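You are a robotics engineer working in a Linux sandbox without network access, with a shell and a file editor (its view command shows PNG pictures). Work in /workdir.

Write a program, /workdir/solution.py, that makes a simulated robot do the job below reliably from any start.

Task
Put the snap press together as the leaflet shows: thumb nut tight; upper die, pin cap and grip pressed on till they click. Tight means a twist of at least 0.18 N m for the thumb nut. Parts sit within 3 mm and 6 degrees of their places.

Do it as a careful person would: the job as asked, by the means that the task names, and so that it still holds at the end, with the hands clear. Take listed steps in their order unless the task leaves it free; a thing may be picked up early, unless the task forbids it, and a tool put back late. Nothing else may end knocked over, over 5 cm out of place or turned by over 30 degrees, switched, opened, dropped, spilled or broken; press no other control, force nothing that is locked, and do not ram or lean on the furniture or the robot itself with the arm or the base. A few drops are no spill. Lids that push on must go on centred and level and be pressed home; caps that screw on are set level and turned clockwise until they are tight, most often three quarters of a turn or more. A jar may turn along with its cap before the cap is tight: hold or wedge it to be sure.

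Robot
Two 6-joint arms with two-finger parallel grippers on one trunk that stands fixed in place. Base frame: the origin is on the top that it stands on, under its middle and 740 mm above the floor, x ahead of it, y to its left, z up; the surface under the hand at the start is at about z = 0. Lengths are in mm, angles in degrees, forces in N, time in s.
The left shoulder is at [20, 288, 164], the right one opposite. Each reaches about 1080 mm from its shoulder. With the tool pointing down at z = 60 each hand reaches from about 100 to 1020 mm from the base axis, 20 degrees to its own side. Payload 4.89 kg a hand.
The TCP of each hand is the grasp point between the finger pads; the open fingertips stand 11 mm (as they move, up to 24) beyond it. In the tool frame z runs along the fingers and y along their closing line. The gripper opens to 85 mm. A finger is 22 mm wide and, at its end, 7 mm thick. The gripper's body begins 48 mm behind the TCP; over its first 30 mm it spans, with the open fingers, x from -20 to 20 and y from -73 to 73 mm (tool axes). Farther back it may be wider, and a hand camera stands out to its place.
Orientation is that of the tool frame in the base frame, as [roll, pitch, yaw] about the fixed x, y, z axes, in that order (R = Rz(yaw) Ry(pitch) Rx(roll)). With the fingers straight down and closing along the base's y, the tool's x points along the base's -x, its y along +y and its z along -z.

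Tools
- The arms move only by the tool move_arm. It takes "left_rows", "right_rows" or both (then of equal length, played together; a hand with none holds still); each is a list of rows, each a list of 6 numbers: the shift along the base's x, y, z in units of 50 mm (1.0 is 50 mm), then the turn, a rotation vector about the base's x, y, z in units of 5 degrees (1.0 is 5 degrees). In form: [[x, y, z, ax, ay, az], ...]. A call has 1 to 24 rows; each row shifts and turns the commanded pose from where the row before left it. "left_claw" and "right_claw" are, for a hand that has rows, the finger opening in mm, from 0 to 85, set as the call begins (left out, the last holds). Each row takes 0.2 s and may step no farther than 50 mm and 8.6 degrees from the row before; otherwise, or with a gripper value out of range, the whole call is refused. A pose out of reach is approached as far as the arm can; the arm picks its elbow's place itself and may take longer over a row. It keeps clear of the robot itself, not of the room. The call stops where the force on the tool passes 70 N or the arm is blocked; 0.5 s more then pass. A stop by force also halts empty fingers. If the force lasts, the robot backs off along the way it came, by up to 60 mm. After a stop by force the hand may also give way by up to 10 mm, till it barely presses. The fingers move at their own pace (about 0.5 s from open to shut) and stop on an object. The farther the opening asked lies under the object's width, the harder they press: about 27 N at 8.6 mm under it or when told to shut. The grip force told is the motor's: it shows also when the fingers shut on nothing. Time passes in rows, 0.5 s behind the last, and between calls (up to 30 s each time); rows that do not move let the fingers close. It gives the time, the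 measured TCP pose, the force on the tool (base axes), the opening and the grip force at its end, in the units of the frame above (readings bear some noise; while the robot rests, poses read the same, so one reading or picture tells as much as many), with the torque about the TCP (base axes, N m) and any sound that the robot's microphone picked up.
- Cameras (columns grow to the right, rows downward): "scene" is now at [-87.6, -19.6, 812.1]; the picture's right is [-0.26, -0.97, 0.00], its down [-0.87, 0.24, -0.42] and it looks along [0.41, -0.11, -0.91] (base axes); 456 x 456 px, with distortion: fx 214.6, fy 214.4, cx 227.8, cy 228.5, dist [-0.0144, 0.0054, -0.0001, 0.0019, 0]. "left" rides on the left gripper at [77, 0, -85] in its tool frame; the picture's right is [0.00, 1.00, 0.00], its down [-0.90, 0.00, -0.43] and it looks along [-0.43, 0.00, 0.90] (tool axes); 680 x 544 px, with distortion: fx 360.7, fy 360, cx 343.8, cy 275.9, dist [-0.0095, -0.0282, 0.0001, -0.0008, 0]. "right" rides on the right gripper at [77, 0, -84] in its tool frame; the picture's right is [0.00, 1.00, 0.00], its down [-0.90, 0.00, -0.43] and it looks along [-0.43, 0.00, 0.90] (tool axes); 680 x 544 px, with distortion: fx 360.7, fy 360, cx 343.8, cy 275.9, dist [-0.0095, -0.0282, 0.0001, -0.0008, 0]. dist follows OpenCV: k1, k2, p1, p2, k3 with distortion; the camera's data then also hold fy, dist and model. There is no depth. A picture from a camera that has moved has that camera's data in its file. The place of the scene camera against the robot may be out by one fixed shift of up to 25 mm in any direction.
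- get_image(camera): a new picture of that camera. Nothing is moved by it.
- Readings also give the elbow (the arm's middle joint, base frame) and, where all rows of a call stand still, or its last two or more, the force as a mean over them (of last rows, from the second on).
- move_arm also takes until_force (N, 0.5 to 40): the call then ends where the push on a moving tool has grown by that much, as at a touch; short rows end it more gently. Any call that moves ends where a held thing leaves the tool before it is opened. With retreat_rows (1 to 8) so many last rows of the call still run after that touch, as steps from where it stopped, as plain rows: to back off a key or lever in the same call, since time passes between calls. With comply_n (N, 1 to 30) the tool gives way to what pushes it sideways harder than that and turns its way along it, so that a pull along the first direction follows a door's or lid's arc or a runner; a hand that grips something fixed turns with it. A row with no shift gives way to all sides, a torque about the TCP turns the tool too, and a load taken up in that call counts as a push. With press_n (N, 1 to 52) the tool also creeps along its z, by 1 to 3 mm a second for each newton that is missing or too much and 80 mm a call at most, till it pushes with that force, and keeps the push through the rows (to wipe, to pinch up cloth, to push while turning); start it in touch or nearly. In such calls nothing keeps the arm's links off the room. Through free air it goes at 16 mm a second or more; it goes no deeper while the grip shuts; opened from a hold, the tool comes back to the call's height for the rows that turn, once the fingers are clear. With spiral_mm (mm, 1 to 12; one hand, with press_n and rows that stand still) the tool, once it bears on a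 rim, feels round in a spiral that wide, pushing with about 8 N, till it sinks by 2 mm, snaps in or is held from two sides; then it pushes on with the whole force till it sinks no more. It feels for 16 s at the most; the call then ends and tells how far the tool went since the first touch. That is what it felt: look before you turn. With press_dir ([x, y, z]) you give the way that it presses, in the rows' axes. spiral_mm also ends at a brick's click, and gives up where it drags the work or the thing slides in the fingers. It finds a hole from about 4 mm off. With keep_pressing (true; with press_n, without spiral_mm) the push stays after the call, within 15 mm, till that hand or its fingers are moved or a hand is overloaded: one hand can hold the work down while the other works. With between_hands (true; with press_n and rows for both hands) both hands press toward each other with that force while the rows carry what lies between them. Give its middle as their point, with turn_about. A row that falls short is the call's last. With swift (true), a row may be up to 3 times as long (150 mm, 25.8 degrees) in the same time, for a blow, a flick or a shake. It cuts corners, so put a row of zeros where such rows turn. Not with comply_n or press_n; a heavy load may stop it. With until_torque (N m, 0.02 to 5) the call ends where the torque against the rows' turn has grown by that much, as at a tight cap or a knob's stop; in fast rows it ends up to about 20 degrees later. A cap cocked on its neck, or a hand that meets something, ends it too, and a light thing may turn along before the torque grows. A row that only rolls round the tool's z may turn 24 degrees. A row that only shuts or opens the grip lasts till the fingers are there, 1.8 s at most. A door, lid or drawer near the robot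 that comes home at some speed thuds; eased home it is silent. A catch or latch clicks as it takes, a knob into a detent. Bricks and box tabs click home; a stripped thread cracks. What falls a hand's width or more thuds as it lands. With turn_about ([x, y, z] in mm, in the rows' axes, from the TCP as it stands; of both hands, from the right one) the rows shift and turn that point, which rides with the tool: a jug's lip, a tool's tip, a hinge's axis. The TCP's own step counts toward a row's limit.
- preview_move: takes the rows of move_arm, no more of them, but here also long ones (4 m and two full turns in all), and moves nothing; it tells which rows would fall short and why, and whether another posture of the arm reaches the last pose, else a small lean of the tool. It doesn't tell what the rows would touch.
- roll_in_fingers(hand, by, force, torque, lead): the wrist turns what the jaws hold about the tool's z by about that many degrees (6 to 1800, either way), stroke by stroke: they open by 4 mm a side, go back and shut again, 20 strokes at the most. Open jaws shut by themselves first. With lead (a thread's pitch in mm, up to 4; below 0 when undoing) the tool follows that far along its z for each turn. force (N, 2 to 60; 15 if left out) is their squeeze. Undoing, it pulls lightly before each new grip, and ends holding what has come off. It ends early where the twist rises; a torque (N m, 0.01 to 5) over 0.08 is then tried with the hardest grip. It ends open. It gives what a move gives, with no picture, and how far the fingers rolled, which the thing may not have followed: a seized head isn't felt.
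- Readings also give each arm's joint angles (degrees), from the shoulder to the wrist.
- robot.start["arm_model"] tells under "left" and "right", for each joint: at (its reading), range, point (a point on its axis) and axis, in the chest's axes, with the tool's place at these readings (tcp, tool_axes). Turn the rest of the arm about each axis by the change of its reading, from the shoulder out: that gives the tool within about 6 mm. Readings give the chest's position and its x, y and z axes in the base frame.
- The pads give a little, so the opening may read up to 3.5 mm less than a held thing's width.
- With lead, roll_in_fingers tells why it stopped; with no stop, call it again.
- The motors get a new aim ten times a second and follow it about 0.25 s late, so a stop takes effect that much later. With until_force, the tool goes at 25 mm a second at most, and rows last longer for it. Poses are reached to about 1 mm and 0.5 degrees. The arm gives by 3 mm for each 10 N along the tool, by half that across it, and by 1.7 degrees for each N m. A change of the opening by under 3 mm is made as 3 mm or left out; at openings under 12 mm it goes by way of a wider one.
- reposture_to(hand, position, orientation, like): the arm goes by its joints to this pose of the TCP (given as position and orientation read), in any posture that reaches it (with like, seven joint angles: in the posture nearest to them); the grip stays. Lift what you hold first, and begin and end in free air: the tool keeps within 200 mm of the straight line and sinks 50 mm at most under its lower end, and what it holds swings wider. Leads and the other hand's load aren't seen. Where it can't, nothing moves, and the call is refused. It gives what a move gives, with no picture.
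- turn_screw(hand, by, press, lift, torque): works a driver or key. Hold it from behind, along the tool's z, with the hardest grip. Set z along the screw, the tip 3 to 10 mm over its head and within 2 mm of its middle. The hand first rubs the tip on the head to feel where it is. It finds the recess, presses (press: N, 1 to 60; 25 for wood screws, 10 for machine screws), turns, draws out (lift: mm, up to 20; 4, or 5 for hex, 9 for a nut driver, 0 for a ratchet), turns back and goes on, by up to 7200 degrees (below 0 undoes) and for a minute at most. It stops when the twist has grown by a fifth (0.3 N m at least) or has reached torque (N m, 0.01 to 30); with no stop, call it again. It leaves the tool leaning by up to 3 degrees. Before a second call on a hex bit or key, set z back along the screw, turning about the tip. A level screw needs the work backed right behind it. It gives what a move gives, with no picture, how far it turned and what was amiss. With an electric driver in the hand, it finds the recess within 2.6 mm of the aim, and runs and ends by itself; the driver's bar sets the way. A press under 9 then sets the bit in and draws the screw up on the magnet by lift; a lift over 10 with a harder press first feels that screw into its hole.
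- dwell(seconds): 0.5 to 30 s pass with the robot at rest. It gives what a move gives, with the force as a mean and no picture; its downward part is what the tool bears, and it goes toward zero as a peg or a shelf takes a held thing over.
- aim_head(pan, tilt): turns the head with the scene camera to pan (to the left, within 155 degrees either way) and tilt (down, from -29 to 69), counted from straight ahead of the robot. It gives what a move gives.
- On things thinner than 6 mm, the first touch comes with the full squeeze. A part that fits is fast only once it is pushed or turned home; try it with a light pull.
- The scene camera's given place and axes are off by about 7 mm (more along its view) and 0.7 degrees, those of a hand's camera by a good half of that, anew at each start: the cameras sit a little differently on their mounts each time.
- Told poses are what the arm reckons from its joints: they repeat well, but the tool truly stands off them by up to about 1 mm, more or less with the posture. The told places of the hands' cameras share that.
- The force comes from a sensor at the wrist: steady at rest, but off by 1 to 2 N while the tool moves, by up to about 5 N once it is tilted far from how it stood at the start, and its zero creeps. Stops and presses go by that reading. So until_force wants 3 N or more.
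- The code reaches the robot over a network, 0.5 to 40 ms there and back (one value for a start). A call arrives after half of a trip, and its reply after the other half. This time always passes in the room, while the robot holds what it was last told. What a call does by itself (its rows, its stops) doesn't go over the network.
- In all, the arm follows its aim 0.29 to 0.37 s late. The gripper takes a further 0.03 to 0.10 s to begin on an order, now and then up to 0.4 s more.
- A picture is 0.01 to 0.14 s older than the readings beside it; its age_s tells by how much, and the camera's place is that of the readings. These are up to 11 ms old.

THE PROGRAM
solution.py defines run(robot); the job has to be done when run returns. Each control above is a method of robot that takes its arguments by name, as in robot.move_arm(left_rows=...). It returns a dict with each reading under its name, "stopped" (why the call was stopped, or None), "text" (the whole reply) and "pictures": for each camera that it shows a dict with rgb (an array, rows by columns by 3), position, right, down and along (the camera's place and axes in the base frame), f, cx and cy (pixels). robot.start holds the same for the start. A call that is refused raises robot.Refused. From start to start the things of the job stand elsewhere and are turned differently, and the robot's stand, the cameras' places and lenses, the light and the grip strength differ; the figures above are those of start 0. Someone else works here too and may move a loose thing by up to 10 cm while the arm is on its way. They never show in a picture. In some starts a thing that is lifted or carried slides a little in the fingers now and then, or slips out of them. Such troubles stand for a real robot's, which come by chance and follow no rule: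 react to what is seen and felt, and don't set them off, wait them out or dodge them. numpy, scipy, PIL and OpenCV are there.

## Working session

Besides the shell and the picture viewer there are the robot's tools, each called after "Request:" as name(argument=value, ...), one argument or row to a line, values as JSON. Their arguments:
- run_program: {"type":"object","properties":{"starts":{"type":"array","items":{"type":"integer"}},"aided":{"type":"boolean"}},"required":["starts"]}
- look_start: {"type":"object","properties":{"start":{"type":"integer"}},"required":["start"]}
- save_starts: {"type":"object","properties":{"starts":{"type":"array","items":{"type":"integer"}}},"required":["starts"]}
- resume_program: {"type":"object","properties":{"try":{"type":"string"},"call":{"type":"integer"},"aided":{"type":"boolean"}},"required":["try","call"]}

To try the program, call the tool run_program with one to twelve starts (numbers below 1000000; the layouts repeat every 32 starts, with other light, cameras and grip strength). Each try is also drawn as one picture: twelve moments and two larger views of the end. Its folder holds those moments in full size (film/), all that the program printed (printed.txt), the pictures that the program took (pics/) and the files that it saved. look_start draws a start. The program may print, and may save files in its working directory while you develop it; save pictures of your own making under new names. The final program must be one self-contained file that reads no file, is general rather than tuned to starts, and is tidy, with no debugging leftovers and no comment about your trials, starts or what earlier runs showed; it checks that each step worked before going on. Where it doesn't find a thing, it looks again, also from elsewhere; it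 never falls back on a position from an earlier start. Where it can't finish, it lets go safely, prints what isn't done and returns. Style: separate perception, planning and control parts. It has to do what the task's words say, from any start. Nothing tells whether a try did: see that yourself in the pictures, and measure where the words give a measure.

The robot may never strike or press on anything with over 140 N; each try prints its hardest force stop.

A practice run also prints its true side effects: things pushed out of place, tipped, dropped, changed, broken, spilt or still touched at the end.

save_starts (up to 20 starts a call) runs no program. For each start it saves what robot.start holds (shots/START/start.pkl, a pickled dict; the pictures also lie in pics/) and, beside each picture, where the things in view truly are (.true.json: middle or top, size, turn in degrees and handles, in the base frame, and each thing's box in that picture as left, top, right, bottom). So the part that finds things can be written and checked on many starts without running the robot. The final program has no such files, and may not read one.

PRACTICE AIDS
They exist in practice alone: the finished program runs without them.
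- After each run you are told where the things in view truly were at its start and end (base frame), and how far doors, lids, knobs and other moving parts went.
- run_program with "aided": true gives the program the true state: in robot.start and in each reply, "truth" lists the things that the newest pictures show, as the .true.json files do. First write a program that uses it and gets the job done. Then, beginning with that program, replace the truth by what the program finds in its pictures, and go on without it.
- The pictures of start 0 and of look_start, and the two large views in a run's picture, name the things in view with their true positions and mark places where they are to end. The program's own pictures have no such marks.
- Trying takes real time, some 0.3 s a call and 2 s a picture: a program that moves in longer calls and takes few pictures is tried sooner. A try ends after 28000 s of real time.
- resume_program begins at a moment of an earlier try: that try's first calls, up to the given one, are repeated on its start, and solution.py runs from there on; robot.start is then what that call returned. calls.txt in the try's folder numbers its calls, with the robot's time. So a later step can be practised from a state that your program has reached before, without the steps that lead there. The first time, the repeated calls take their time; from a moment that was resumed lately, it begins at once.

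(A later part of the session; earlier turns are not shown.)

```bash
cd /workdir && cat src/c_perception.py
```

```text
# =============================================================================
# Perception
# =============================================================================

def ramp(values, zero, one):
    return np.clip((values - zero) / (one - zero), 0, 1)


def disc(width):
    return cv2.getStructuringElement(cv2.MORPH_ELLIPSE, (width, width))


def likeness_of(colour, red, blue, image):
    """How much each pixel looks like a colour, from its log(R / G) and log(B / G)."""
    if colour == "green":
        return ramp(red, -0.05, -0.2) * ramp(blue, 0.0, -0.1)
    if colour == "red":
        return ramp(red + blue, 0.3, 0.42)
    if colour == "brown":
        return ramp(red + blue / 2, 0.03, 0.08) * ramp(red + blue, 0.26, 0.18)
    if colour == "bench":
        return ramp(red + blue / 2, 0.08, 0.04) * ramp(red - blue, 0.14, 0.26) * ramp(red + blue, -0.4, -0.28)
    if colour == "brass":
        brass = ramp(red + blue, -0.25, -0.45) * ramp(red, -0.1, 0.0)
        glare = ramp(image[..., 1], 0.8, 0.92) * cv2.dilate(brass, disc(17))
        return np.maximum(brass, glare)
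    grey = ramp(red - blue, 0.32, 0.14) * ramp(red, -0.2, -0.1)
    if colour == "paper":
        bright = ramp(image[..., 1] / np.percentile(image[..., 1], 90), 0.66, 0.76).astype(np.float32)
        return cv2.morphologyEx(grey * bright, cv2.MORPH_CLOSE, np.ones((41, 41)))
    if colour == "wire":
        shade = np.log(image[..., 1] + 0.05)
        streaks = cv2.blur(np.abs(shade - cv2.medianBlur(shade, 5)), (5, 5))
        streaks = ramp(cv2.morphologyEx(streaks, cv2.MORPH_CLOSE, disc(5)), 0.012, 0.03)
        return np.maximum(streaks, grey * 0.5) * cv2.dilate(ramp(red - blue, 0.4, 0.25), disc(5))
    return grey


BENCH = (120, 620), (-680, 680)
FLOOR = Box((-400, 1000), (-1000, 1000), (-100, -3)).solid
BENCH_TINT = np.array([0.13, -0.27])


class Thing:
    """A rigid thing of the scene at the pose where it is believed to be."""

    def __init__(self, name, model, pose):
        self.name, self.model, self.pose = name, model, pose

    @property
    def solids(self):
        return self.model.solids.moved(self.pose)

    @property
    def centre(self):
        return carry(self.pose, self.model.centre)

    @property
    def middle(self):
        """Its own axes, set at its centre."""
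        return self.pose @ shift(*self.model.centre)

    @property
    def balls(self):
        return placed(self.pose, self.model.balls)

    @property
    def is_level(self):
        """Whether its z stands upright or lies flat."""
        return not 0.01 < abs(self.pose[2, 2]) < 0.99995

    def is_near(self, pose, distance, angle):
        axes = (2,) if self.model.is_round else (0, 2)
        return (np.linalg.norm(self.centre - self.at(pose).centre) < distance
                and all(angle_between(self.pose[:3, axis], pose[:3, axis]) < angle for axis in axes))

    def at(self, pose):
        return Thing(self.name, self.model, pose)

    def about_centre(self, move):
        return self.at(self.middle @ move @ shift(*-self.model.centre))


class Camera:
    """What is learnt about a camera: how it sits against its told pose, and its colour cast."""

    def __init__(self):
        self.pose, self.cast = SAME, None

    def balance(self, tints):
        """Takes the cast from the bench, which fills most of the camera's first picture."""
        if self.cast is None:
            offsets = tints.reshape(-1, 2)[::7] - BENCH_TINT
            counts, *bins = np.histogram2d(*offsets.T, bins=25, range=[(-0.125, 0.125)] * 2)
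            peak = np.unravel_index(cv2.GaussianBlur(counts, (0, 0), 1.5).argmax(), counts.shape)
            self.cast = np.array([edges[k] + 0.005 for edges, k in zip(bins, peak)], np.float32)
        return tints - self.cast


def paint(hulls, corner, size):
    """The mask of these convex patches in a window of a picture."""
    mask = np.zeros(size[::-1], np.uint8)
    for pixels in hulls:
        cv2.fillConvexPoly(mask, cv2.convexHull(np.round((pixels - corner) * 8).astype(np.int32)), 1, shift=3)
    return mask


class Lens:
    """Where a camera stands and how it projects; hands are the grippers as they stood."""

    def __init__(self, picture, frame, hands):
        self.frame, self.hands = frame, hands
        self.hand_solids = Solids.union([hand.solids for hand in hands]).grown(1.5)
        self.focal = np.array([picture["f"], picture.get("fy", picture["f"])])
        self.middle = np.array([picture["cx"], picture["cy"]])
        self.distortion = picture.get("dist", np.zeros(5))
        self.size = np.array(picture["rgb"].shape[1::-1])

    @property
    def eye(self):
        return self.frame[:3, 3]

    def project(self, points):
        local = carry(inverse(self.frame), points)
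        flat = local[..., :2] / np.maximum(local[..., 2:], 1)
        square = np.minimum((flat ** 2).sum(-1, keepdims=True), 2)
        k1, k2, p1, p2, k3 = self.distortion
        skew = np.array([p2, p1])
        scale = 1 + square * (k1 + square * (k2 + square * k3)) + 2 * (flat @ skew)[..., None]
        return np.clip((flat * scale + square * skew) * self.focal + self.middle, -9000, 9000)

    def frames(self, pixels, border=4):
        return ((pixels > border) & (pixels < self.size - 1 - border)).all(-1)

    def hulls(self, pose, pieces):
        """The convex pieces of a thing at this pose that lie ahead of the camera, as pixels."""
        pieces = (carry(pose, corners) for corners in pieces)
        return [self.project(piece) for piece in pieces if ((piece - self.eye) @ self.frame[:3, 2]).min() > 3]

    def silhouette(self, things, trim=True):
        return paint([hull for thing in things
                      for hull in self.hulls(thing.pose, thing.model.all_hulls if trim else thing.model.hulls)],
                     (0, 0), self.size)

    def outline(self, thing, others):
        """Points, pixels and pixel normals of the edges of a thing that can be seen."""
        edges = thing.model.outline(carry(inverse(thing.pose), self.eye))
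        points = carry(thing.pose, edges[:, :3])
        pixels = self.project(points)
        blockers = (others.grown(-1) + self.hand_solids).in_line(thing.centre, self.eye, thing.model.radius)
        seen = self.frames(pixels) & ~blockers.hide(points, self.eye)
        points, pixels = points[seen], pixels[seen]
        tangents = unit(self.project(points + 0.2 * edges[seen, 3:] @ thing.pose[:3, :3].T) - pixels)
        return points, pixels, tangents[:, ::-1] * (-1, 1)


def sample(image, pixels):
    pixels = pixels.astype(np.float32)
    return cv2.remap(image, pixels[..., 0], pixels[..., 1], cv2.INTER_CUBIC if image.ndim == 3 else cv2.INTER_LINEAR,
                     borderMode=cv2.BORDER_REPLICATE)


class View(Lens):
    """A picture; pose is the small error with which the arm held the camera for it."""

    def __init__(self, picture, camera, hands, pads):
        self.pads = pads
        self.told = shift(*picture["position"])
        self.told[:3, :3] = Rotation.from_matrix(
            np.column_stack([picture[axis] for axis in ("right", "down", "along")])).as_matrix()
        self.camera, self.pose = camera, SAME
        super().__init__(picture, None, hands)
        self.refresh()
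        self.image = cv2.GaussianBlur(picture["rgb"].astype(np.float32) / 255, (0, 0), 0.7)
        logs = np.log(cv2.GaussianBlur(self.image, (0, 0), 0.7) + 0.025)
        self.tints = camera.balance(logs[..., ::2] - logs[..., 1:2])
        self._likeness = {}

    def covered(self):
        """The pixels that the robot's hands take up."""
        return self.silhouette(self.hands)

    def refresh(self):
        self.frame = self.told @ self.camera.pose @ self.pose

    def likeness(self, colour):
        if colour not in self._likeness:
            self._likeness[colour] = likeness_of(colour, self.tints[..., 0], self.tints[..., 1], self.image)
        return self._likeness[colour]

    def cross_sections(self, thing, pixels, normals, steps):
        """Along each normal: how strong an edge there is, and how the thing's colour ends there."""
        tangents = normals[:, ::-1] * (-1, 1)
        lines = pixels[:, None] + normals[:, None] * steps[:, None]
        shades = sum(sample(self.image, lines + aside * tangents[:, None]) for aside in (-1.2, 0, 1.2)) / 3
        slopes = np.linalg.norm(np.gradient(shades, steps, axis=1), axis=2)
        slopes /= np.sqrt(shades.mean((1, 2)) + 0.02)[:, None]
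        flanks = pixels[:, None] + normals[:, None] * np.array([[-2.0], [2.0]])
        inside = sample(self.silhouette([thing], trim=False), flanks)
        outward = inside[:, :1].astype(float) - inside[:, 1:]
        width = round(4 / (steps[1] - steps[0]))
        kernel = np.r_[np.ones(width), 0, -np.ones(width)][None] / width
        fall = cv2.filter2D(sample(self.likeness(thing.model.colour), lines), -1, kernel,
                            borderType=cv2.BORDER_REPLICATE)
        return slopes, fall * outward

    def match(self, thing, pixels, normals, reach):
        """How far along each normal the edge really lies, and how much to trust that."""
        steps = np.arange(-reach - 4, reach + 4.1, 0.5)
        slopes, fall = self.cross_sections(thing, pixels, normals, steps)
        peaks = (slopes >= np.roll(slopes, 1, 1)) & (slopes > np.roll(slopes, -1, 1)) & (np.abs(steps) <= reach)
        quality = peaks * slopes / (slopes + 0.08) * np.maximum(0.5 + fall, 0.1)
        best = np.clip((quality * np.exp(-(steps / reach) ** 2)).argmax(1), 1, len(steps) - 2)
        rows = np.arange(len(best))
        before, top, after = (slopes[rows, best + k] for k in (-1, 0, 1))
        fine = np.clip((before - after) / np.minimum(2 * (before - 2 * top + after), -1e-9), -0.5, 0.5)
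        return steps[best] + 0.5 * fine, quality[rows, best] * (top > 0.025)


SLACK = (0.5, 0.5, 0.5, 0.08, 0.08, 0.08)
BETWEEN_ARMS = (1, 1, 1, 0.12, 0.12, 0.12)
ON_BENCH = (10, 10, 0, 0, 0, 10)
IN_FINGERS = (2, 0.25, 2, 0.5, 2, 0.5)
ASKEW_IN_FINGERS = (2, 0.4, 2, 1, 3, 1)
LOOSE_IN_FINGERS = (3, 0.5, 3, 4, 4, 4)


def solids_of(things):
    return Solids.union([thing.solids for thing in things])


def sightings(thing, views, known):
    """What a fit of a thing rests on: each view, with the solids that may hide the thing in it."""
    others = solids_of(other for other in known if other.name != thing.name)
    return [(view, thing, others) for view in views]


def fit(seen, freedoms, reaches=(6, 4, 3, 2, 2), focus=None):
    """Adjusts poses so that the edges of the things seen fall on the edges in the pictures.

    A freedom is (owner, spreads) or (owner, spreads, frame): the owner's pose may
    shift along and turn about the frame's axes by about so much.  Owners are
    things, cameras or views.  If a focus is given, the edges near that point count most.
    """
    owners = [freedom[0] for freedom in freedoms]
    frames = [freedom[2] if len(freedom) > 2 else freedom[0].middle if isinstance(freedom[0], Thing) else None
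              for freedom in freedoms]
    firsts = [owner.pose for owner in owners]
    firmness = 1 / np.maximum(np.concatenate([freedom[1] for freedom in freedoms]), 1e-4) ** 2
    change = np.zeros(6 * len(owners))
    for reach in reaches:
        equations = []
        for view, thing, others in seen:
            points, pixels, normals = view.outline(thing, others)
            if len(points) < 4:
                continue
            local = carry(inverse(view.frame), points)
            sideways = normals * view.focal / local[:, 2:]
            pull = np.column_stack([sideways, -(sideways * local[:, :2]).sum(1) / local[:, 2]]) @ view.frame[:3, :3].T
            rates = np.zeros((len(points), len(change)))
            for k, owner in enumerate(owners):
                if owner in (thing, view, view.camera):
                    frame, sign = (frames[k], 1) if owner is thing else (view.frame, -1)
                    origin = carry(frame, change[6 * k:6 * k + 3] * (owner is thing))
                    twist = np.radians(np.cross(points - origin, pull))
                    rates[:, 6 * k:6 * k + 6] = sign * np.hstack([pull @ frame[:3, :3], twist @ frame[:3, :3]])
            offsets, trust = view.match(thing, pixels, normals, reach)
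            if focus is not None:
                trust = trust * 2 / (1 + ((points - focus) ** 2).sum(1) / 45 ** 2)
            equations.append((rates, offsets, trust))
        if not equations:
            return
        rates, offsets, trust = (np.concatenate(part) for part in zip(*equations))
        step = np.zeros_like(change)
        for width in (reach, reach / 2, reach / 3, reach / 3):
            weights = trust / (1 + ((offsets - rates @ step) / width) ** 2) ** 2 / max(1, reach / 3) ** 2
            step = np.linalg.solve(rates.T @ (rates * weights[:, None]) + np.diag(firmness),
                                   rates.T @ (weights * offsets) - firmness * change)
        change += step
        for owner, frame, first, amounts in zip(owners, frames, firsts, change.reshape(-1, 6)):
            move = shift(*amounts[:3]) @ turn(*amounts[3:])
            owner.pose = first @ move if frame is None else frame @ move @ inverse(frame) @ first
        for view, _, _ in seen:
            view.refresh()


def edge_grades(seen):
    """From 0 to 1, how well the pictures bear out each piece of edge of the things seen."""
    grades = []
    for view, thing, others in seen:
        _, pixels, normals = view.outline(thing, others)
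        if len(pixels) >= 4:
            steps = np.arange(-5, 5.1, 0.5)
            slopes, _ = view.cross_sections(thing, pixels, normals, steps)
            close = slopes[:, np.abs(steps) <= 0.6].max(1)
            beside = np.median(slopes[:, np.abs(steps) > 1.6], axis=1)
            grades += list(np.clip((close - beside) / (close + 0.04), 0, 1))
    return grades


def sharpness(seen):
    grades = edge_grades(seen)
    return sum(grades) / (len(grades) + 5)


def calibrate(press, views, known):
    """Learns the pose of the press and how the cameras sit, from the press and the finger pads."""
    seen = sightings(press, views, known)
    cameras = list(dict.fromkeys(view.camera for view in views))
    freedoms = [(press, (5, 5, 0, 0, 0, 3))] + [(camera, (3, 3, 7, 0.4, 0.4, 0.4)) for camera in cameras]
    fit(seen, freedoms, (16, 12, 8, 6, 4, 3))
    fingers = [copy.copy(view) for view in views]
    for view in fingers:
        view.hand_solids = Solids()
    fit(seen + [(view, view.pads, Solids()) for view in fingers],
        freedoms + [(view, SLACK) for view in views], (6, 4, 3, 2, 2, 2))
    return min(sharpness([sighting]) for sighting in seen)


def follow_up(thing, views, known):
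    """Corrects the pose of a thing that lies still by the last of these views; tells whether it may be there."""
    if len(edge_grades(sightings(thing, views[-1:], known))) < 12:
        return True
    lean = 0.2 if thing.is_level and abs(thing.pose[2, 2]) > 0.5 else 2
    spreads = (2, 2, 1, lean, lean, 0 if thing.model.is_round else 2)
    for reaches, slack in (((6, 4, 3, 2, 2), SLACK), ((14, 10, 6, 4, 3, 2), BETWEEN_ARMS)):
        fit(sightings(thing, views, known), [(thing, spreads)] + [(view, slack) for view in views[:-1]], reaches)
        grade = sharpness(sightings(thing, views[-1:], known))
        if grade > 0.4:
            break
    return grade > 0.25


def slid(thing, pinch, views, known):
    """The pose of a held thing, which may have slid and turned between the pads, about their pinch.

    A pose is graded by all the edges that speak for it, so that it gains nothing by being hidden.
    """
    count = len(edge_grades(sightings(thing, views, known))) + 5
    others = solids_of(other for other in known if other is not thing)

    def tried(x, z, angle, spreads):
        guess = thing.at(pinch @ shift(x, 0, z) @ turn(0, angle, 0) @ inverse(pinch) @ thing.pose)
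        seen = sightings(guess, views, known)
        fit(seen, [(guess, spreads, pinch)], (8, 6, 4, 3, 2))
        grades = np.array(edge_grades(seen))
        sunk = -others.grown(-2).clearance(guess.balls, 0)
        return 0.25 + (grades - 0.25).sum() / max(count, len(grades)) - 0.03 * sunk, guess.pose

    grade, pose = tried(0, 0, 0, IN_FINGERS)
    for doubtful, gain, slips in (
            (0.55, 0.05, itertools.product((-6, 0, 6), (-6, 0, 6), (-16, -8, 0, 8, 16), [ASKEW_IN_FINGERS])),
            (0.38, 0.12, itertools.product((-8, 0, 8), (-8, 0, 8), range(-48, 49, 12), [LOOSE_IN_FINGERS]))):
        if grade < doubtful:
            (best, found), = by_score(itertools.starmap(tried, slips), 1)
            if best > max(grade, 0.3) + gain:
                grade, pose = best, found
    return pose


class Patches:
    """The patches of one colour in a view that no known thing accounts for."""

    def __init__(self, view, colour, known):
        taken = view.silhouette([thing for thing in known if (thing.model.colour == "brown") == (colour == "brown")])
        self.view = view
        self.open = 1 - cv2.dilate(taken | view.covered, disc(5)).astype(np.float32)
        self.map = cv2.morphologyEx(view.likeness(colour), cv2.MORPH_CLOSE, disc(3)) * self.open

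    def shows(self, points):
        pixels = self.view.project(points)
        return self.view.frames(pixels) & (sample(self.view.covered, pixels) == 0)

    def blobs(self, points, girth):
        """How much the points lie in the middle of a patch about so thick."""
        widths = girth * self.view.focal[0] / np.linalg.norm(points - self.view.eye, axis=-1)
        sizes = np.round(np.log(widths) / 0.3)
        pixels, shown, scores = self.view.project(points), self.shows(points), np.zeros(widths.shape)
        for size in np.unique(sizes[shown]):
            inner, outer = (cv2.blur(self.map, (round(math.exp(0.3 * size) * times) | 1,) * 2) for times in (0.8, 2.2))
            scores += (shown & (sizes == size)) * sample(inner - outer, pixels)
        return scores

    def overlap(self, thing, apron):
        """The areas that a thing's silhouette and the patches there, or on an apron round it, share and cover."""
        hulls = self.view.hulls(thing.pose, thing.model.hulls)
        pixels = np.vstack(hulls or [np.full((1, 2), -99)])
        border = int(np.clip(max(0.15 * np.ptp(pixels, axis=0).min(),
                                 apron * self.view.focal[0] / np.linalg.norm(thing.centre - self.view.eye)), 6, 60))
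        low = np.clip(pixels.min(0) - border - 2, 0, self.view.size).astype(int)
        high = np.clip(pixels.max(0) + border + 2, 0, self.view.size).astype(int)
        if (high <= low).any():
            return 0, 0
        window = np.s_[low[1]:high[1], low[0]:high[0]]
        mask = paint(hulls, low, high - low)
        rim = cv2.dilate(mask, np.ones((2 * border + 1,) * 2, np.uint8)) - mask
        shown = self.map[window]
        due = np.where(paint(self.view.hulls(thing.pose, thing.model.mirrors), low, high - low),
                       np.maximum(shown, 0.2), 0.2 + 0.8 * self.open[window])
        return (shown * mask).sum(), (due * mask + shown * rim).sum()


def overlap(thing, patches, apron=0.0):
    common, either = np.sum([patch.overlap(thing, apron) for patch in patches], axis=0)
    return common / (either + 1)


def climb(thing, patches, spreads):
    """Shifts and turns a thing, as far as its spreads let it, to where it overlaps best."""
    best = overlap(thing, patches)
    moves = [move for move, free in zip(np.diag([thing.model.radius / 12 + 1.5] * 3 + [9] * 3), spreads) if free]
    for scale, move, sign in itertools.product((1, 0.4), moves * 2, (1, -1)):
        step = shift(*sign * scale * move[:3]) @ turn(*sign * scale * move[3:])
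        for _ in range(8):
            moved = thing.about_centre(step)
            score = overlap(moved, patches)
            if score <= best:
                break
            thing, best = moved, score
    return best, thing


def spots(patches, girth, region, count):
    """Places in a region (three spans) where the views agree on a patch about so thick.

    Each place that is taken counts against its neighbours, so that one large patch doesn't yield them all.
    """
    step = max(3.0, girth / 8)
    grid = np.stack(np.meshgrid(spread(*region[0], step), spread(*region[1], step), spread(*region[2], 2 * step)), -1)
    grid = grid.reshape(len(grid), -1, 3)
    seen = sum((patch.shows(grid) for patch in patches), np.zeros(grid.shape[:2]))
    scores = sum(patch.blobs(grid, girth) for patch in patches) / (seen + 1.0) * (seen >= min(2, len(patches)))
    scores, grid, found = scores[scores > 0.04], grid[scores > 0.04], []
    while len(found) < count and len(scores):
        found.append(grid[scores.argmax()])
        apart = np.linalg.norm((grid - found[-1])[:, :2], axis=1)
        scores = scores * (1 - 0.15 * (apart < 90))
        scores, grid = scores[apart > girth * 0.45], grid[apart > girth * 0.45]
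    return found


APRON = 25.0


def likely_turns(model, upright_only):
    if upright_only:
        return [turn(0, 0, yaw) for yaw in (range(-30, 31, 10) if model is LEAFLET else range(0, 360, 15))]
    if model.is_round:
        return [turn(0, 0, yaw) @ turn(0, tilt, 0) for tilt, step in
                ((0, 360), (25, 60), (50, 30), (75, 22), (90, 22), (105, 22), (130, 45), (180, 360))
                for yaw in range(0, 360, step)]
    return [turn(0, 0, yaw) @ turn(*lean) for yaw in range(0, 180, 10)
            for lean in ((0, 0, 0), (30, 0, 0), (-30, 0, 0), (90, 0, 0), (0, 90, 0))]


def by_score(entries, count):
    return sorted(entries, key=lambda entry: -entry[0])[:count]


def at_same_place(thing, others):
    """How many of some other guesses put a thing at much the same place."""
    return sum(np.linalg.norm(thing.centre - other.centre) < 20 + thing.model.radius / 3 for other in others)


def varied(entries, count, crowd):
    """The best of some entries (score, thing, ...), with no more than a crowd of them at one place."""
    kept = []
    for entry in by_score(entries, len(entries)):
        if at_same_place(entry[1], [other[1] for other in kept]) < crowd:
            kept.append(entry)
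    return kept[:count]


def look_alikes(thing, patches):
    """Other poses in which a thing would show much the same silhouette, as (overlap, thing)."""
    model = thing.model
    if model.is_round:
        axes = UP, UP + 0.02, thing.pose[:3, 2] * (1, 1, 0) + 1e-6
        turns = [pointing(axis) @ twin for axis in axes for twin in model.twins]
        others = [thing.at(shift(*thing.centre) @ turned @ shift(*-model.centre)) for turned in turns]
    else:
        others = [thing.about_centre(twin @ turn(*roll * model.length_axis))
                  for twin in model.twins for roll in range(-80, 81, 20)]
        others = [other for _, other in by_score(((overlap(other, patches), other) for other in others), 14)]
    return [climb(other, patches, (1, 1, 1)) for other in others]


def search(thing, views, known, region, upright_only=False, tried=(), ruled_out=()):
    """Looks for a thing in a region; gives (merit, thing) for the best poses, the best first.

    Poses to be tried besides may be given, and guesses that have proved wrong.  A merit runs from 0 to 1.
    """
    model, known = thing.model, [other for other in known if other.name != thing.name]
    spreads = ON_BENCH if upright_only else (10, 10, 10, 20, 20, 0 if model.is_round else 20)
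    patches = [Patches(view, model.colour, known) for view in views]
    blockers, apron = solids_of(known).grown(-3), APRON * (model.colour == "grey")

    def witnesses(point):
        clear = [patch for patch in patches if patch.shows(point[None, None]).all()
                 and (upright_only or not blockers.hide(point[None] + 5 * UP, patch.view.eye).all())]
        return sorted(clear, key=lambda patch: np.linalg.norm(patch.view.eye - point))[:4] or patches

    def rated(guess, near):
        seen = sightings(guess, [patch.view for patch in near], known)
        stands = model.is_round and guess.is_level and abs(guess.pose[2, 2]) > 0.5
        fit(seen, [(guess, (10, 10, 10, 0, 0, 0) if stands else spreads)], (8, 5, 4, 3, 2))
        stayed = any(guess.is_near(pose, 7, 10) for pose in tried)
        sunk = 0 if upright_only or stayed else -(blockers + FLOOR).clearance(guess.balls, 0)
        askew = 0.25 < abs(guess.pose[2, 2]) < 0.98
        overturned = not model.is_round and guess.pose[2, 2] < -0.5
        merit = (overlap(guess, near, apron) + 2 * sharpness(seen)) / 3
        return merit - 0.02 * sunk - 0.03 * askew - 0.08 * overturned + 0.02 * stands + 0.04 * stayed, guess

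    rough, wide = [], np.ptp(region[0]) > 99 and not upright_only
    for spot in spots(patches, model.girth, region, 16 if wide else 8):
        near = witnesses(spot)
        guesses = (thing.at(shift(*spot) @ turned @ shift(*-model.centre))
                   for turned in likely_turns(model, upright_only))
        rough += by_score(((overlap(guess, near), guess, near) for guess in guesses), 2 if wide else 6)
    climbed = [(climb(guess, near, spreads)[1], near) for _, guess, near in by_score(rough, 32 if wide else 14)]
    climbed = [(overlap(guess, near, apron * wide), guess, near) for guess, near in climbed
               if not at_same_place(guess, ruled_out)]
    starts = [(guess, near) for _, guess, near in varied(climbed, 10 if wide else 9, 2 if wide else 8)]
    starts += [(thing.at(pose), witnesses(thing.at(pose).centre)) for pose in tried]
    results = [rated(guess.about_centre(twin), near) for guess, near in starts for twin in model.twins]
    for _, guess in [] if upright_only else varied(results, 3 if wide else 1, 1):
        near = witnesses(guess.centre)
        results += [rated(other, near) for _, other in look_alikes(guess, near)]
    return by_score(results, len(results))


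def candidates(results, count):
    """The things at the most promising places that a search has given."""
    return [thing for merit, thing in varied(results, count, 1) if merit > 0.25]


def heaps(views, known):
    """Columns around what else lies on the bench: the places where no view shows the bare top."""
    cell = 12.0
    grid = np.stack(np.meshgrid(np.arange(*BENCH[0], cell), np.arange(*BENCH[1], cell), np.arange(6, 90, cell)), -1)
    strange, plain = 0, 0
    for view in views:
        pixels = view.project(grid.reshape(len(grid), -1, 3))
        tall = view.silhouette([thing for thing in known if thing.centre[2] > 80]) | view.covered
        shown = view.frames(pixels) & (sample(cv2.dilate(tall, disc(15)), pixels) == 0)
        usual = np.maximum(view.likeness("bench"), cv2.dilate(view.silhouette(known), disc(7)))
        usual = sample(usual, pixels) > 0.5
        strange, plain = strange + (shown & ~usual), plain + (shown & usual)
    filled = ((strange >= 2) & (plain <= strange / 4)).reshape(grid.shape[:3])
    ground = cv2.morphologyEx(filled[..., 0].astype(np.uint8), cv2.MORPH_OPEN, np.ones((3, 3), np.uint8))
    heights = ground * np.cumprod(filled, axis=2).sum(2) * cell
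    return Solids.union([Solids.one(shift(*grid[i, j, 0, :2], 0), (cell / 2, cell / 2, heights[i, j]), False)
                         for i, j in np.argwhere(heights)])
```

```bash
cd /workdir && cat src/d_planning.py
```

```text
# =============================================================================
# Planning
# =============================================================================

TRAVEL_GAP = 14.0
FREE_GAP = 22.0
LEAST_GAP, AMPLE_GAP = 1.2, 3.0
LIFT = 32.0
PICK_PLAY, RELEASE_PLAY = 11, 8
JOINT_LEVERS = np.array([800, 900, 700, 400, 320, 130]) * math.pi / 180
EASY_JOINTS = np.array([20, 0, 100, 100, 90, 0])
LIMP = 12.0
DICE = np.random.default_rng(0)


def arm_solids(side, pose, opening):
    """An arm with its hand as an obstacle for the other one."""
    links = arm_chain(side, arm_joints(side, pose, LIMP))[1]
    rods = [Rod(a - unit(b - a) * radius * 0.8, b + unit(b - a) * radius * 0.8, radius).solid for a, b, radius in links]
    return Solids.union(rods).moved(SAME, -12) + hand_model(round(opening)).solids.moved(pose, -3)


@functools.lru_cache(maxsize=None)
def hand_balls(opening, play=0):
    """The skin of the hand, with a margin that grows with the distance from the fingertips.

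    With play, it takes in the fingers both at the opening and so much wider.
    """
    balls = hand_model(opening + play).balls.copy()
    if play:
        balls = np.vstack([balls] + [Box((-11, 11), (y, y), (0, fingertip(opening)), grid=4.5).balls
                                     for y in (-opening / 2, opening / 2)])
    balls[:, 3] += np.clip(-balls[:, 2] / 20, 0, 4)
    return balls


class Space:
    """The room that one arm has among a set of obstacles."""

    def __init__(self, side, obstacles, opening, play=0, load=Shape.balls):
        """load holds the balls, in the tool frame, of a part that is carried."""
        self.side, self.obstacles = side, obstacles
        self.balls = np.vstack([hand_balls(round(opening), play), load])

    def hand_gap(self, pose, cap=30.0):
        return self.obstacles.clearance(placed(pose, self.balls), cap)

    def arm_gap(self, joints, cap=30.0):
        """The gap of the links; it also shrinks as the arm folds up so far that the robot would refuse."""
        pose, links = arm_chain(self.side, joints)
        chains = [rod_balls(*link) for link in links]
        gap = self.obstacles.clearance(np.vstack(chains[1:] + [chains[0][3:]]), cap)
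        hand = placed(pose, np.array([(0, 0, -120, 45), (0, 0, -60, 70), (0, 0, 0, 50), (80, 0, -100, 28)]))
        for moving, fixed, least in ((hand, chains[0], 25), (np.vstack(chains[4:]), chains[0], 14),
                                     (hand, chains[2], 8)):
            apart = np.linalg.norm(moving[:, None, :3] - fixed[None, :, :3], axis=2) - moving[:, 3:] - fixed[:, 3]
            gap = min(gap, TRAVEL_GAP + 3 * (apart.min() - least))
        return gap

    def gap(self, joints, cap=30.0):
        return min(self.hand_gap(arm_chain(self.side, joints)[0], cap), self.arm_gap(joints, cap))

    def admits_arm(self, pose):
        joints = arm_joints(self.side, pose)
        return joints is not None and self.arm_gap(joints, TRAVEL_GAP + 1) > TRAVEL_GAP

    def admits(self, pose):
        """Whether the tool at this pose is in reach and in free air."""
        return self.admits_arm(pose) and self.hand_gap(pose) > TRAVEL_GAP

    def way_out(self, pose, wanted=FREE_GAP):
        """The pose in free air to which the roomiest straight way leads from this one, or None."""
        gap = self.hand_gap(pose)
        if gap >= wanted:
            return pose
        back = -pose[:3, 2]
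        level = unit(back * (1, 1, 0))
        best, least_cost = None, math.inf
        for way in map(unit, (back, UP, back + UP, level, level + back, (0, -1, 0), (0, 1, 0), (-1, 0, 0), (1, 0, 0),
                              (0, -2, 1))):
            cost = 0.0
            for gone in range(5, 160, 5):
                there = shift(*gone * way) @ pose
                room = self.hand_gap(there)
                cost += 1 / max(room, 0.5) ** 2
                if room < np.clip(gap, -2, 2) - 0.5 - (FREE_GAP - wanted) / 7 or cost >= 0.9 * least_cost:
                    break
                if room >= wanted:
                    if self.admits_arm(there):
                        best, least_cost = there, cost
                    break
        return self.way_out(pose, wanted - 7) if best is None and wanted > TRAVEL_GAP else best

    def _is_free(self, a, b):
        """Whether a straight move of the joints keeps its distance, as far as its ends allow."""
        length, gap_a, gap_b = np.linalg.norm((b - a) * JOINT_LEVERS) + 1e-6, self.gap(a), self.gap(b)
        gone = 0.0
        while gone < length:
            need = min(TRAVEL_GAP, gap_a - 1 + 0.05 * gone, gap_b - 1 + 0.05 * (length - gone))
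            gap = self.gap(a + (b - a) * gone / length, 70)
            if gap < need:
                return False
            gone += max(5.0, gap - need / 2)
        return True

    def _leads_on(self, a, b):
        """Whether the arm can go straight on to a posture that is in free air, or at least roomier."""
        return self.gap(b) > min(TRAVEL_GAP + 2, self.gap(a) + 1) and self._is_free(a, b)

    def _stand_offs(self, joints):
        """Paths that lead from a posture by lifting or drawing back the tool."""
        pose = arm_chain(self.side, joints)[0]
        postures = (arm_joints(self.side, shift(0, 0, up) @ pose @ shift(0, 0, -back), 4) for up, back in
                    ((50, 0), (0, 50), (60, 50), (0, 110), (130, 0), (120, 80), (220, 0), (220, 60)))
        return [[joints]] + [[joints, posture] for posture in postures
                             if posture is not None and self._leads_on(joints, posture)]

    def _joined(self, heads, tails):
        """Grows two sets of paths at random till they meet; gives the whole path, or None."""
        def nearest(paths, posture):
            return min(paths, key=lambda path: np.linalg.norm((path[-1] - posture) * JOINT_LEVERS))

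        for _ in range(700):
            own, others = sorted((heads, tails), key=lambda paths: len(paths) * DICE.random())
            a, b = (paths[DICE.integers(len(paths))][-1] for paths in (own, others))
            aim = np.clip(a + (b - a) * DICE.random() ** 2 + DICE.normal(0, 160, 6) / JOINT_LEVERS, *JOINT_RANGE.T)
            path = nearest(own, aim)
            via = path[-1] + (aim - path[-1]) * DICE.choice((0.15, 0.4, 1))
            if self._leads_on(path[-1], via):
                own.append(path + [via])
                if self._is_free(via, nearest(others, via)[-1]):
                    return nearest(heads, via) + nearest(tails, via)[::-1]
        return None

    def _shortened(self, path):
        if len(path) < 2:
            return path
        skip = next(k for k in range(len(path) - 1, 0, -1) if k == 1 or self._is_free(path[0], path[k]))
        return path[:1] + self._shortened(path[skip:])

    def routes(self, start, goal):
        """Yields a few lists of postures that lead clear of everything from one tool pose to another."""
        first, last = arm_joints(self.side, start, LIMP), arm_joints(self.side, goal, 4)
        if first is None or last is None or self.gap(last) < AMPLE_GAP:
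            return
        if self._is_free(first, last):
            yield [first, last]
        heads, tails = self._stand_offs(first), self._stand_offs(last)
        pairs = sorted(itertools.product(heads, tails),
                       key=lambda pair: np.abs(np.diff(pair[0] + pair[1][::-1], axis=0)).max(1).sum())
        yield from itertools.islice((head + tail[::-1] for head, tail in pairs if self._is_free(head[-1], tail[-1])), 2)
        if path := self._joined(heads, tails):
            yield self._shortened(path)


def strain(side, pose):
    """How far from an easy posture the arm is at a tool pose; infinite if it is out of reach."""
    joints = arm_joints(side, pose)
    if joints is None:
        return math.inf
    spare = np.abs(JOINT_RANGE - joints[:, None]).min()
    return float((((joints - EASY_JOINTS) / (150, 150, 150, 130, 80, 250)) ** 2).sum() + ramp(spare, 20, 0))


def viewpoint(target, distance, heading, tilt, roll=180):
    """The tool pose from which the hand's camera sees a target well clear of the fingers."""
    return (shift(*target) @ leaning(heading, tilt, roll) @ shift(0, 0, -distance)
            @ turn(0, 15, 0) @ shift(*-CAMERA_PLACE))


def viewpoints(side, start, thing, blockers, eyes, distances, tilts):
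    """Tool poses for a look at a thing, the best first.

    A good one shows much of it, from another side than the eyes that have seen
    it already, and is near the pose at which the tool starts.
    """
    now = arm_joints(side, start, LIMP)
    rated = []
    for distance, tilt, heading, roll in itertools.product(distances, tilts, range(0, 360, 15), (180, 0)):
        pose = viewpoint(thing.centre, distance, heading, tilt, roll)
        joints = arm_joints(side, pose)
        if joints is None:
            continue
        eye = carry(pose, CAMERA_PLACE)
        points = carry(thing.pose, thing.model.outline(carry(inverse(thing.pose), eye))[:, :3])
        shown = 1 - blockers.in_line(thing.centre, eye, thing.model.radius).hide(points, eye).mean()
        novelty = min([math.sin(math.radians(angle_between(eye - thing.centre, other - thing.centre)))
                       for other in eyes], default=1)
        worth = shown * min(novelty, 0.9) * distances[0] / distance
        rated.append((worth - 0.0012 * np.abs(joints - now).max() - 0.03 * strain(side, pose), pose))
    return [pose for _, pose in by_score(rated, len(rated))]


def grasps_on(model, handle):
    """The ways to take a part by one handle, as (quality, tool pose in the handle's frame)."""
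    tip, hand = fingertip(handle.width), hand_model(round(handle.width + 4))
    first, last = handle.span
    line = np.outer(np.arange(first + 0.25, last, 0.5), UP)
    skin, centre = placed(inverse(handle.frame), model.balls), carry(inverse(handle.frame), model.centre)
    heights = spread(first - 3, last + 6, max(min(2.5, model.radius / 8), (last - first) / 6))
    found = {}
    for slant, height, depth in itertools.product(range(0, 151, 10), heights, (-3.5, -2, 0, 1.5, 3, 5.5, 8, 11, 15)):
        grasp = shift(0, 0, height) @ leaning(0, slant) @ shift(0, 0, depth + handle.depth - tip)
        across, _, along = carry(inverse(grasp), line).T
        insets = np.minimum(10 - np.abs(across), tip - 1 - handle.depth - along)
        on_pad = (insets > 0) & (along > tip - 30 + handle.depth)
        length = 0.5 * on_pad.sum()
        if (length >= 4 and hand.solids.clearance(placed(inverse(grasp), skin), 1) > 0
                and model.solids.clearance(placed(handle.frame @ grasp @ shift(0, 0, 2), hand.balls), 1) > 0):
            leverage = 0 if model.is_round else abs(line[on_pad, 2].mean() - centre[2])
            flaws = (handle.flaw + abs(slant - handle.slant) / 120 + 0.01 * abs(across[on_pad].mean())
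                     + 0.004 * depth + 0.012 * leverage)
            quality = min(length / min(last - first, 18), 1) + 0.6 * min(insets[on_pad].max() / 7, 1) - flaws
            found[slant, round(grasp[0, 3]), round(grasp[2, 3])] = quality, grasp
    return found.values()


@dataclass(frozen=True, eq=False)
class Grasp:
    """A way to hold a part: poses are the tool's on the part, one for each turn that a round part allows."""
    quality: float
    handle: Handle
    poses: np.ndarray


@functools.lru_cache(maxsize=None)
def grasps(name):
    """The ways to hold a part, the best first."""
    model, found = MODELS[name], []
    for handle in PARTS[name].handles:
        for (quality, hold), roll in itertools.product(grasps_on(model, handle), (SAME, turn(0, 0, 180))):
            poses = handle.frame @ spins(name) @ hold @ roll
            found += [Grasp(quality, handle, alike) for alike in ([poses] if model.is_round else poses[:, None])]
    return sorted(found, key=lambda grasp: -grasp.quality)


@functools.lru_cache(maxsize=None)
def spins(name):
    """The turns about its handle that make no difference to the fingers."""
    return np.array([turn(0, 0, angle) for angle in range(0, 360, 10 if MODELS[name].is_round else 180)])


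def best_stance(space, choices, passes):
    """Of some tool poses, the roomiest and easiest one as (score, index), or None.

    passes are the shifts of that pose through which the tool has to get as well.
    """
    hopeful = np.flatnonzero(choices[:, 2, 3] - TOOL_LENGTH * choices[:, 2, 2] > 60)
    for balls, reach in ((space.balls[space.balls[:, 2] > 15][::2], 40), (space.balls[::9], 200)):
        if not len(hopeful):
            return None
        points = balls[:, :3] @ choices[hopeful, :3, :3].transpose(0, 2, 1) + choices[hopeful, None, :3, 3]
        close = space.obstacles.near(choices[:, :3, 3].mean(0), reach + np.ptp(choices[:, :3, 3], axis=0).max() / 2)
        gaps = close.distances(points.reshape(-1, 3)).min(0, initial=99).reshape(-1, len(balls)) - balls[:, 3]
        hopeful = hopeful[gaps.min(1) >= LEAST_GAP]
    best = None
    for effort, index in sorted((0.15 * strain(space.side, choices[index]), index) for index in hopeful):
        if effort == math.inf or (best is not None and best[0] >= 1 - effort):
            break
        stops, gap = [way @ choices[index] for way in (SAME, *passes)], AMPLE_GAP
        for stop in stops:
            gap = space.hand_gap(stop, gap) if gap >= LEAST_GAP else gap
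        score = 0.5 + 0.5 * gap / AMPLE_GAP - effort
        if gap >= LEAST_GAP and (best is None or score > best[0]) and all(map(space.admits_arm, (stops[0], stops[-1]))):
            score -= 0.15 * (1 - space.arm_gap(arm_joints(space.side, stops[0]), 50) / 50)
            best = max(best or (score, index), (score, index))
    return best


def as_gripped(model, handle, held):
    """The pose of a part in the tool frame, once the pads have squared and centred it."""
    frame = held @ handle.frame
    middle = carry(frame, (0, 0, np.clip(carry(inverse(frame), (0, 0, 17))[2], *handle.span)))
    across = frame[:3, 1] * np.sign(frame[1, 1])
    if model.is_round:
        across = unit(np.array([0, 1, 0]) - frame[1, 2] * frame[:3, 2])
    squared = turn(*unit(cross(across, (0, 1, 0))) * angle_between(across, (0, 1, 0)))
    return shift(middle[0], 0, middle[2]) @ squared @ shift(*-middle) @ held


@dataclass(frozen=True)
class Place:
    """Where a part is to go.

    seat is its pose on the host, and entry leads from there, in the host's
    axes, to where the part is still clear of the host.  helpers tells, for
    each hand that may bring the part, what room the other one needs there.
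    """
    host: Thing
    seat: np.ndarray
    entry: np.ndarray
    helpers: dict = field(default_factory=lambda: {side: Solids() for side in SIDES})

    @property
    def pose(self):
        return self.host.pose @ self.seat

    @property
    def poised(self):
        return self.host.pose @ shift(*self.entry) @ self.seat

    @property
    def way(self):
        """The direction in which the part goes in."""
        return -unit(self.host.pose[:3, :3] @ self.entry)

    def at(self, pose):
        return replace(self, seat=inverse(self.host.pose) @ pose)

    def way_back(self, thing):
        """The shift that frees a part: back along its way in if it has got part of that way, else upward."""
        back = (self.poised - thing.pose)[:3, 3]
        on_way = np.linalg.norm(cross(back, self.way)) < 2.5 and 0 < -back @ self.way < np.linalg.norm(self.entry) + 3
        return self.way * (back @ self.way) if on_way else LIFT * UP


def plan_seat(name, side, handle, held, place, obstacles):
    """Of the turns that a part may have at its place, the best as it is held: (score, place), or None."""
    if side not in place.helpers:
        return None
    seats = place.pose @ (spins(name) if MODELS[name].is_round else SAME[None])
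    way_in = [shift(*share * place.host.pose[:3, :3] @ place.entry) for share in (0.5, 1)]
    space = Space(side, obstacles + place.helpers[side], handle.width, RELEASE_PLAY)
    stance = best_stance(space, seats @ inverse(held), way_in)
    return stance and (stance[0], place.at(seats[stance[1]]))


def takings(name, side, pose, obstacles):
    """A function that gives the best stance for taking a part at this pose with a grasp."""
    spaces = {handle: Space(side, obstacles, handle.width, PICK_PLAY) for handle in PARTS[name].handles}
    return functools.cache(lambda grasp: best_stance(spaces[grasp.handle], pose @ grasp.poses, [shift(0, 0, LIFT)]))


def settings(name, side, place, obstacles):
    """A function that gives the best stance for setting a part at this place with a grasp."""
    return functools.cache(lambda grasp: plan_seat(
        name, side, grasp.handle, as_gripped(MODELS[name], grasp.handle, inverse(grasp.poses[0])), place, obstacles))


def best_grasp(name, first, second, is_fit):
    """The grasp that is best for two such functions and passes a last test, or None."""
    best, best_score = None, -math.inf
    for grasp in grasps(name):
        if grasp.quality + 1.75 < best_score:
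            break
        if first(grasp) and grasp.quality + first(grasp)[0] + 0.9 > best_score and second(grasp):
            score = grasp.quality + first(grasp)[0] + second(grasp)[0]
            if score > best_score and is_fit(grasp):
                best, best_score = grasp, score
    return best


@dataclass(frozen=True)
class Stopover(Place):
    """A place to lay a part down at; rest is its pose when it has been let go and lies flat."""
    rest: np.ndarray = None


def stopovers(thing, press, boards, obstacles):
    """Yields places on the boards, then on the bench, where there is room to lay a part down."""
    def lying(lean):
        part = thing.at(turn(0, 90, 0) if thing.model.is_round else turn(*lean * thing.model.length_axis))
        return shift(*-part.centre[:2], 1.5 - part.balls[:, 2].min()) @ part.pose

    areas = [(board, (-70, 70), ys, BOARD_TOP) for board in boards for ys in ((0, 60), (-60, 0))]
    areas += [(press, (-100, 120), (150 * side, 480 * side), 0) for side in (1, -1)]
    areas.sort(key=lambda area: np.linalg.norm(carry(area[0].pose, (0, np.mean(area[2]), 0)) - thing.centre))
    for host, xs, ys, level in sorted(areas, key=lambda area: area[0] is press):
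        tall = obstacles.above(level + 2)
        spots = np.array(list(itertools.product(spread(*xs, 10), spread(*ys, 10), [level])))
        room = np.minimum(tall.distances(carry(host.pose, spots)).min(0), thing.model.radius + 40)
        spot = spots[(room - 0.02 * np.linalg.norm(carry(host.pose, spots) - thing.centre, axis=1)).argmax()]
        for yaw in (90, 45, 135, 270, 315, 225, 0, 180):
            frame = shift(*spot) @ turn(0, 0, yaw)
            rest = host.pose @ frame @ lying(0)
            if tall.clearance(thing.at(rest).balls) > 8:
                for lean in (0,) if thing.model.is_round else (0, -LEAN, LEAN, 55):
                    yield Stopover(host, frame @ lying(lean), 8 * UP, rest=rest)


def rested(thing, obstacles):
    """The pose of a thing when it is set exactly on what it is close above."""
    gap = obstacles.clearance(thing.balls)
    return shift(0, 0, -gap) @ thing.pose if abs(gap) < 2 else thing.pose


def plan_move(thing, place, spots, obstacles):
    """The side, handle, tool pose on the part and goal for the next move of a part, or None.

    obstacles holds what is in the way of each arm, the better placed one first.
    The goal is the place asked for or, if no grasp serves both for taking and
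    for setting the part, one of the spots from which one does.
    """
    name, ground = thing.name, obstacles["left"]
    take = {side: takings(name, side, rested(thing, ground), solids) for side, solids in obstacles.items()}
    mount = {side: settings(name, side, place, solids) for side, solids in obstacles.items()}

    def move(side, grasp, goal):
        return side, grasp.handle, grasp.poses[take[side](grasp)[1]], goal

    def gets_at(side, grasp):
        space = Space(side, obstacles[side], grasp.handle.width + PICK_PLAY)
        return space.way_out(thing.pose @ grasp.poses[take[side](grasp)[1]]) is not None

    @functools.cache
    def gets_there(side, grasp):
        held = as_gripped(thing.model, grasp.handle, inverse(grasp.poses[0]))
        space = Space(side, obstacles[side], grasp.handle.width, load=placed(held, thing.model.balls))
        before = space.way_out(mount[side](grasp)[1].poised @ inverse(held))
        return before is not None and space.admits(before)

    def leads_on(spot, side):
        retake = takings(name, side, rested(thing.at(spot.rest), ground), obstacles[side])
        return any(mount[side](grasp) and retake(grasp) and gets_there(side, grasp) for grasp in grasps(name))

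    for side in obstacles:
        grasp = best_grasp(name, mount[side], take[side], lambda each: gets_there(side, each) and gets_at(side, each))
        if grasp:
            return move(side, grasp, place)
    for spot, side in itertools.product(spots, obstacles):
        grasp = best_grasp(name, take[side], settings(name, side, spot, obstacles[side]),
                           functools.partial(gets_at, side))
        if grasp and any(leads_on(spot, other) for other in obstacles):
            return move(side, grasp, spot)
    return None


BRACE_LEAD = 7.0


def braces(side, point, push, obstacles):
    """Yields tool poses just short of where the shut fingertips push on a point, the best first."""
    space, tips = Space(side, obstacles, 0), np.array([(x, y, fingertip(0)) for x in (-8, 8) for y in (-5, 5)])
    rated = []
    for slant, heading, roll in itertools.product((0, 20, 35, 50, 65), range(0, 360, 30), (0, 90, 180, 270)):
        pose = pointing(-push) @ leaning(heading, slant, roll)
        depths = carry(pose, tips) @ push
        foremost = carry(pose, tips[depths > depths.max() - 0.5].mean(0))
        pose = shift(*point - foremost - BRACE_LEAD * push) @ pose
        rated.append((-slant / 150 - 0.15 * strain(side, pose), pose))
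    for _, pose in by_score(rated, len(rated)):
        if space.admits_arm(pose) and space.hand_gap(pose) > 4 and space.admits(pose @ shift(0, 0, -25)):
            yield pose


STROKE_STEP = 7


def plan_stroke(side, seat, obstacles):
    """The tool poses of the longest clockwise stroke that a hand can make with the thumb nut."""
    space = Space(side, obstacles, KNURL.width, RELEASE_PLAY)
    best = []
    for slant, roll in itertools.product((25, 35), (0, 180)):
        hold = shift(0, 0, 9 + slant / 8) @ leaning(0, slant, roll) @ shift(0, 0, 5 - fingertip(KNURL.width))
        poses = [seat @ turn(0, 0, -angle) @ hold for angle in range(-119, 120, STROKE_STEP)]
        for free, stroke in itertools.groupby(poses, lambda pose: space.hand_gap(pose, 4) > 2.5
                                              and space.admits_arm(pose)):
            best = max(best, list(stroke) if free else [], key=len)
    return best
```

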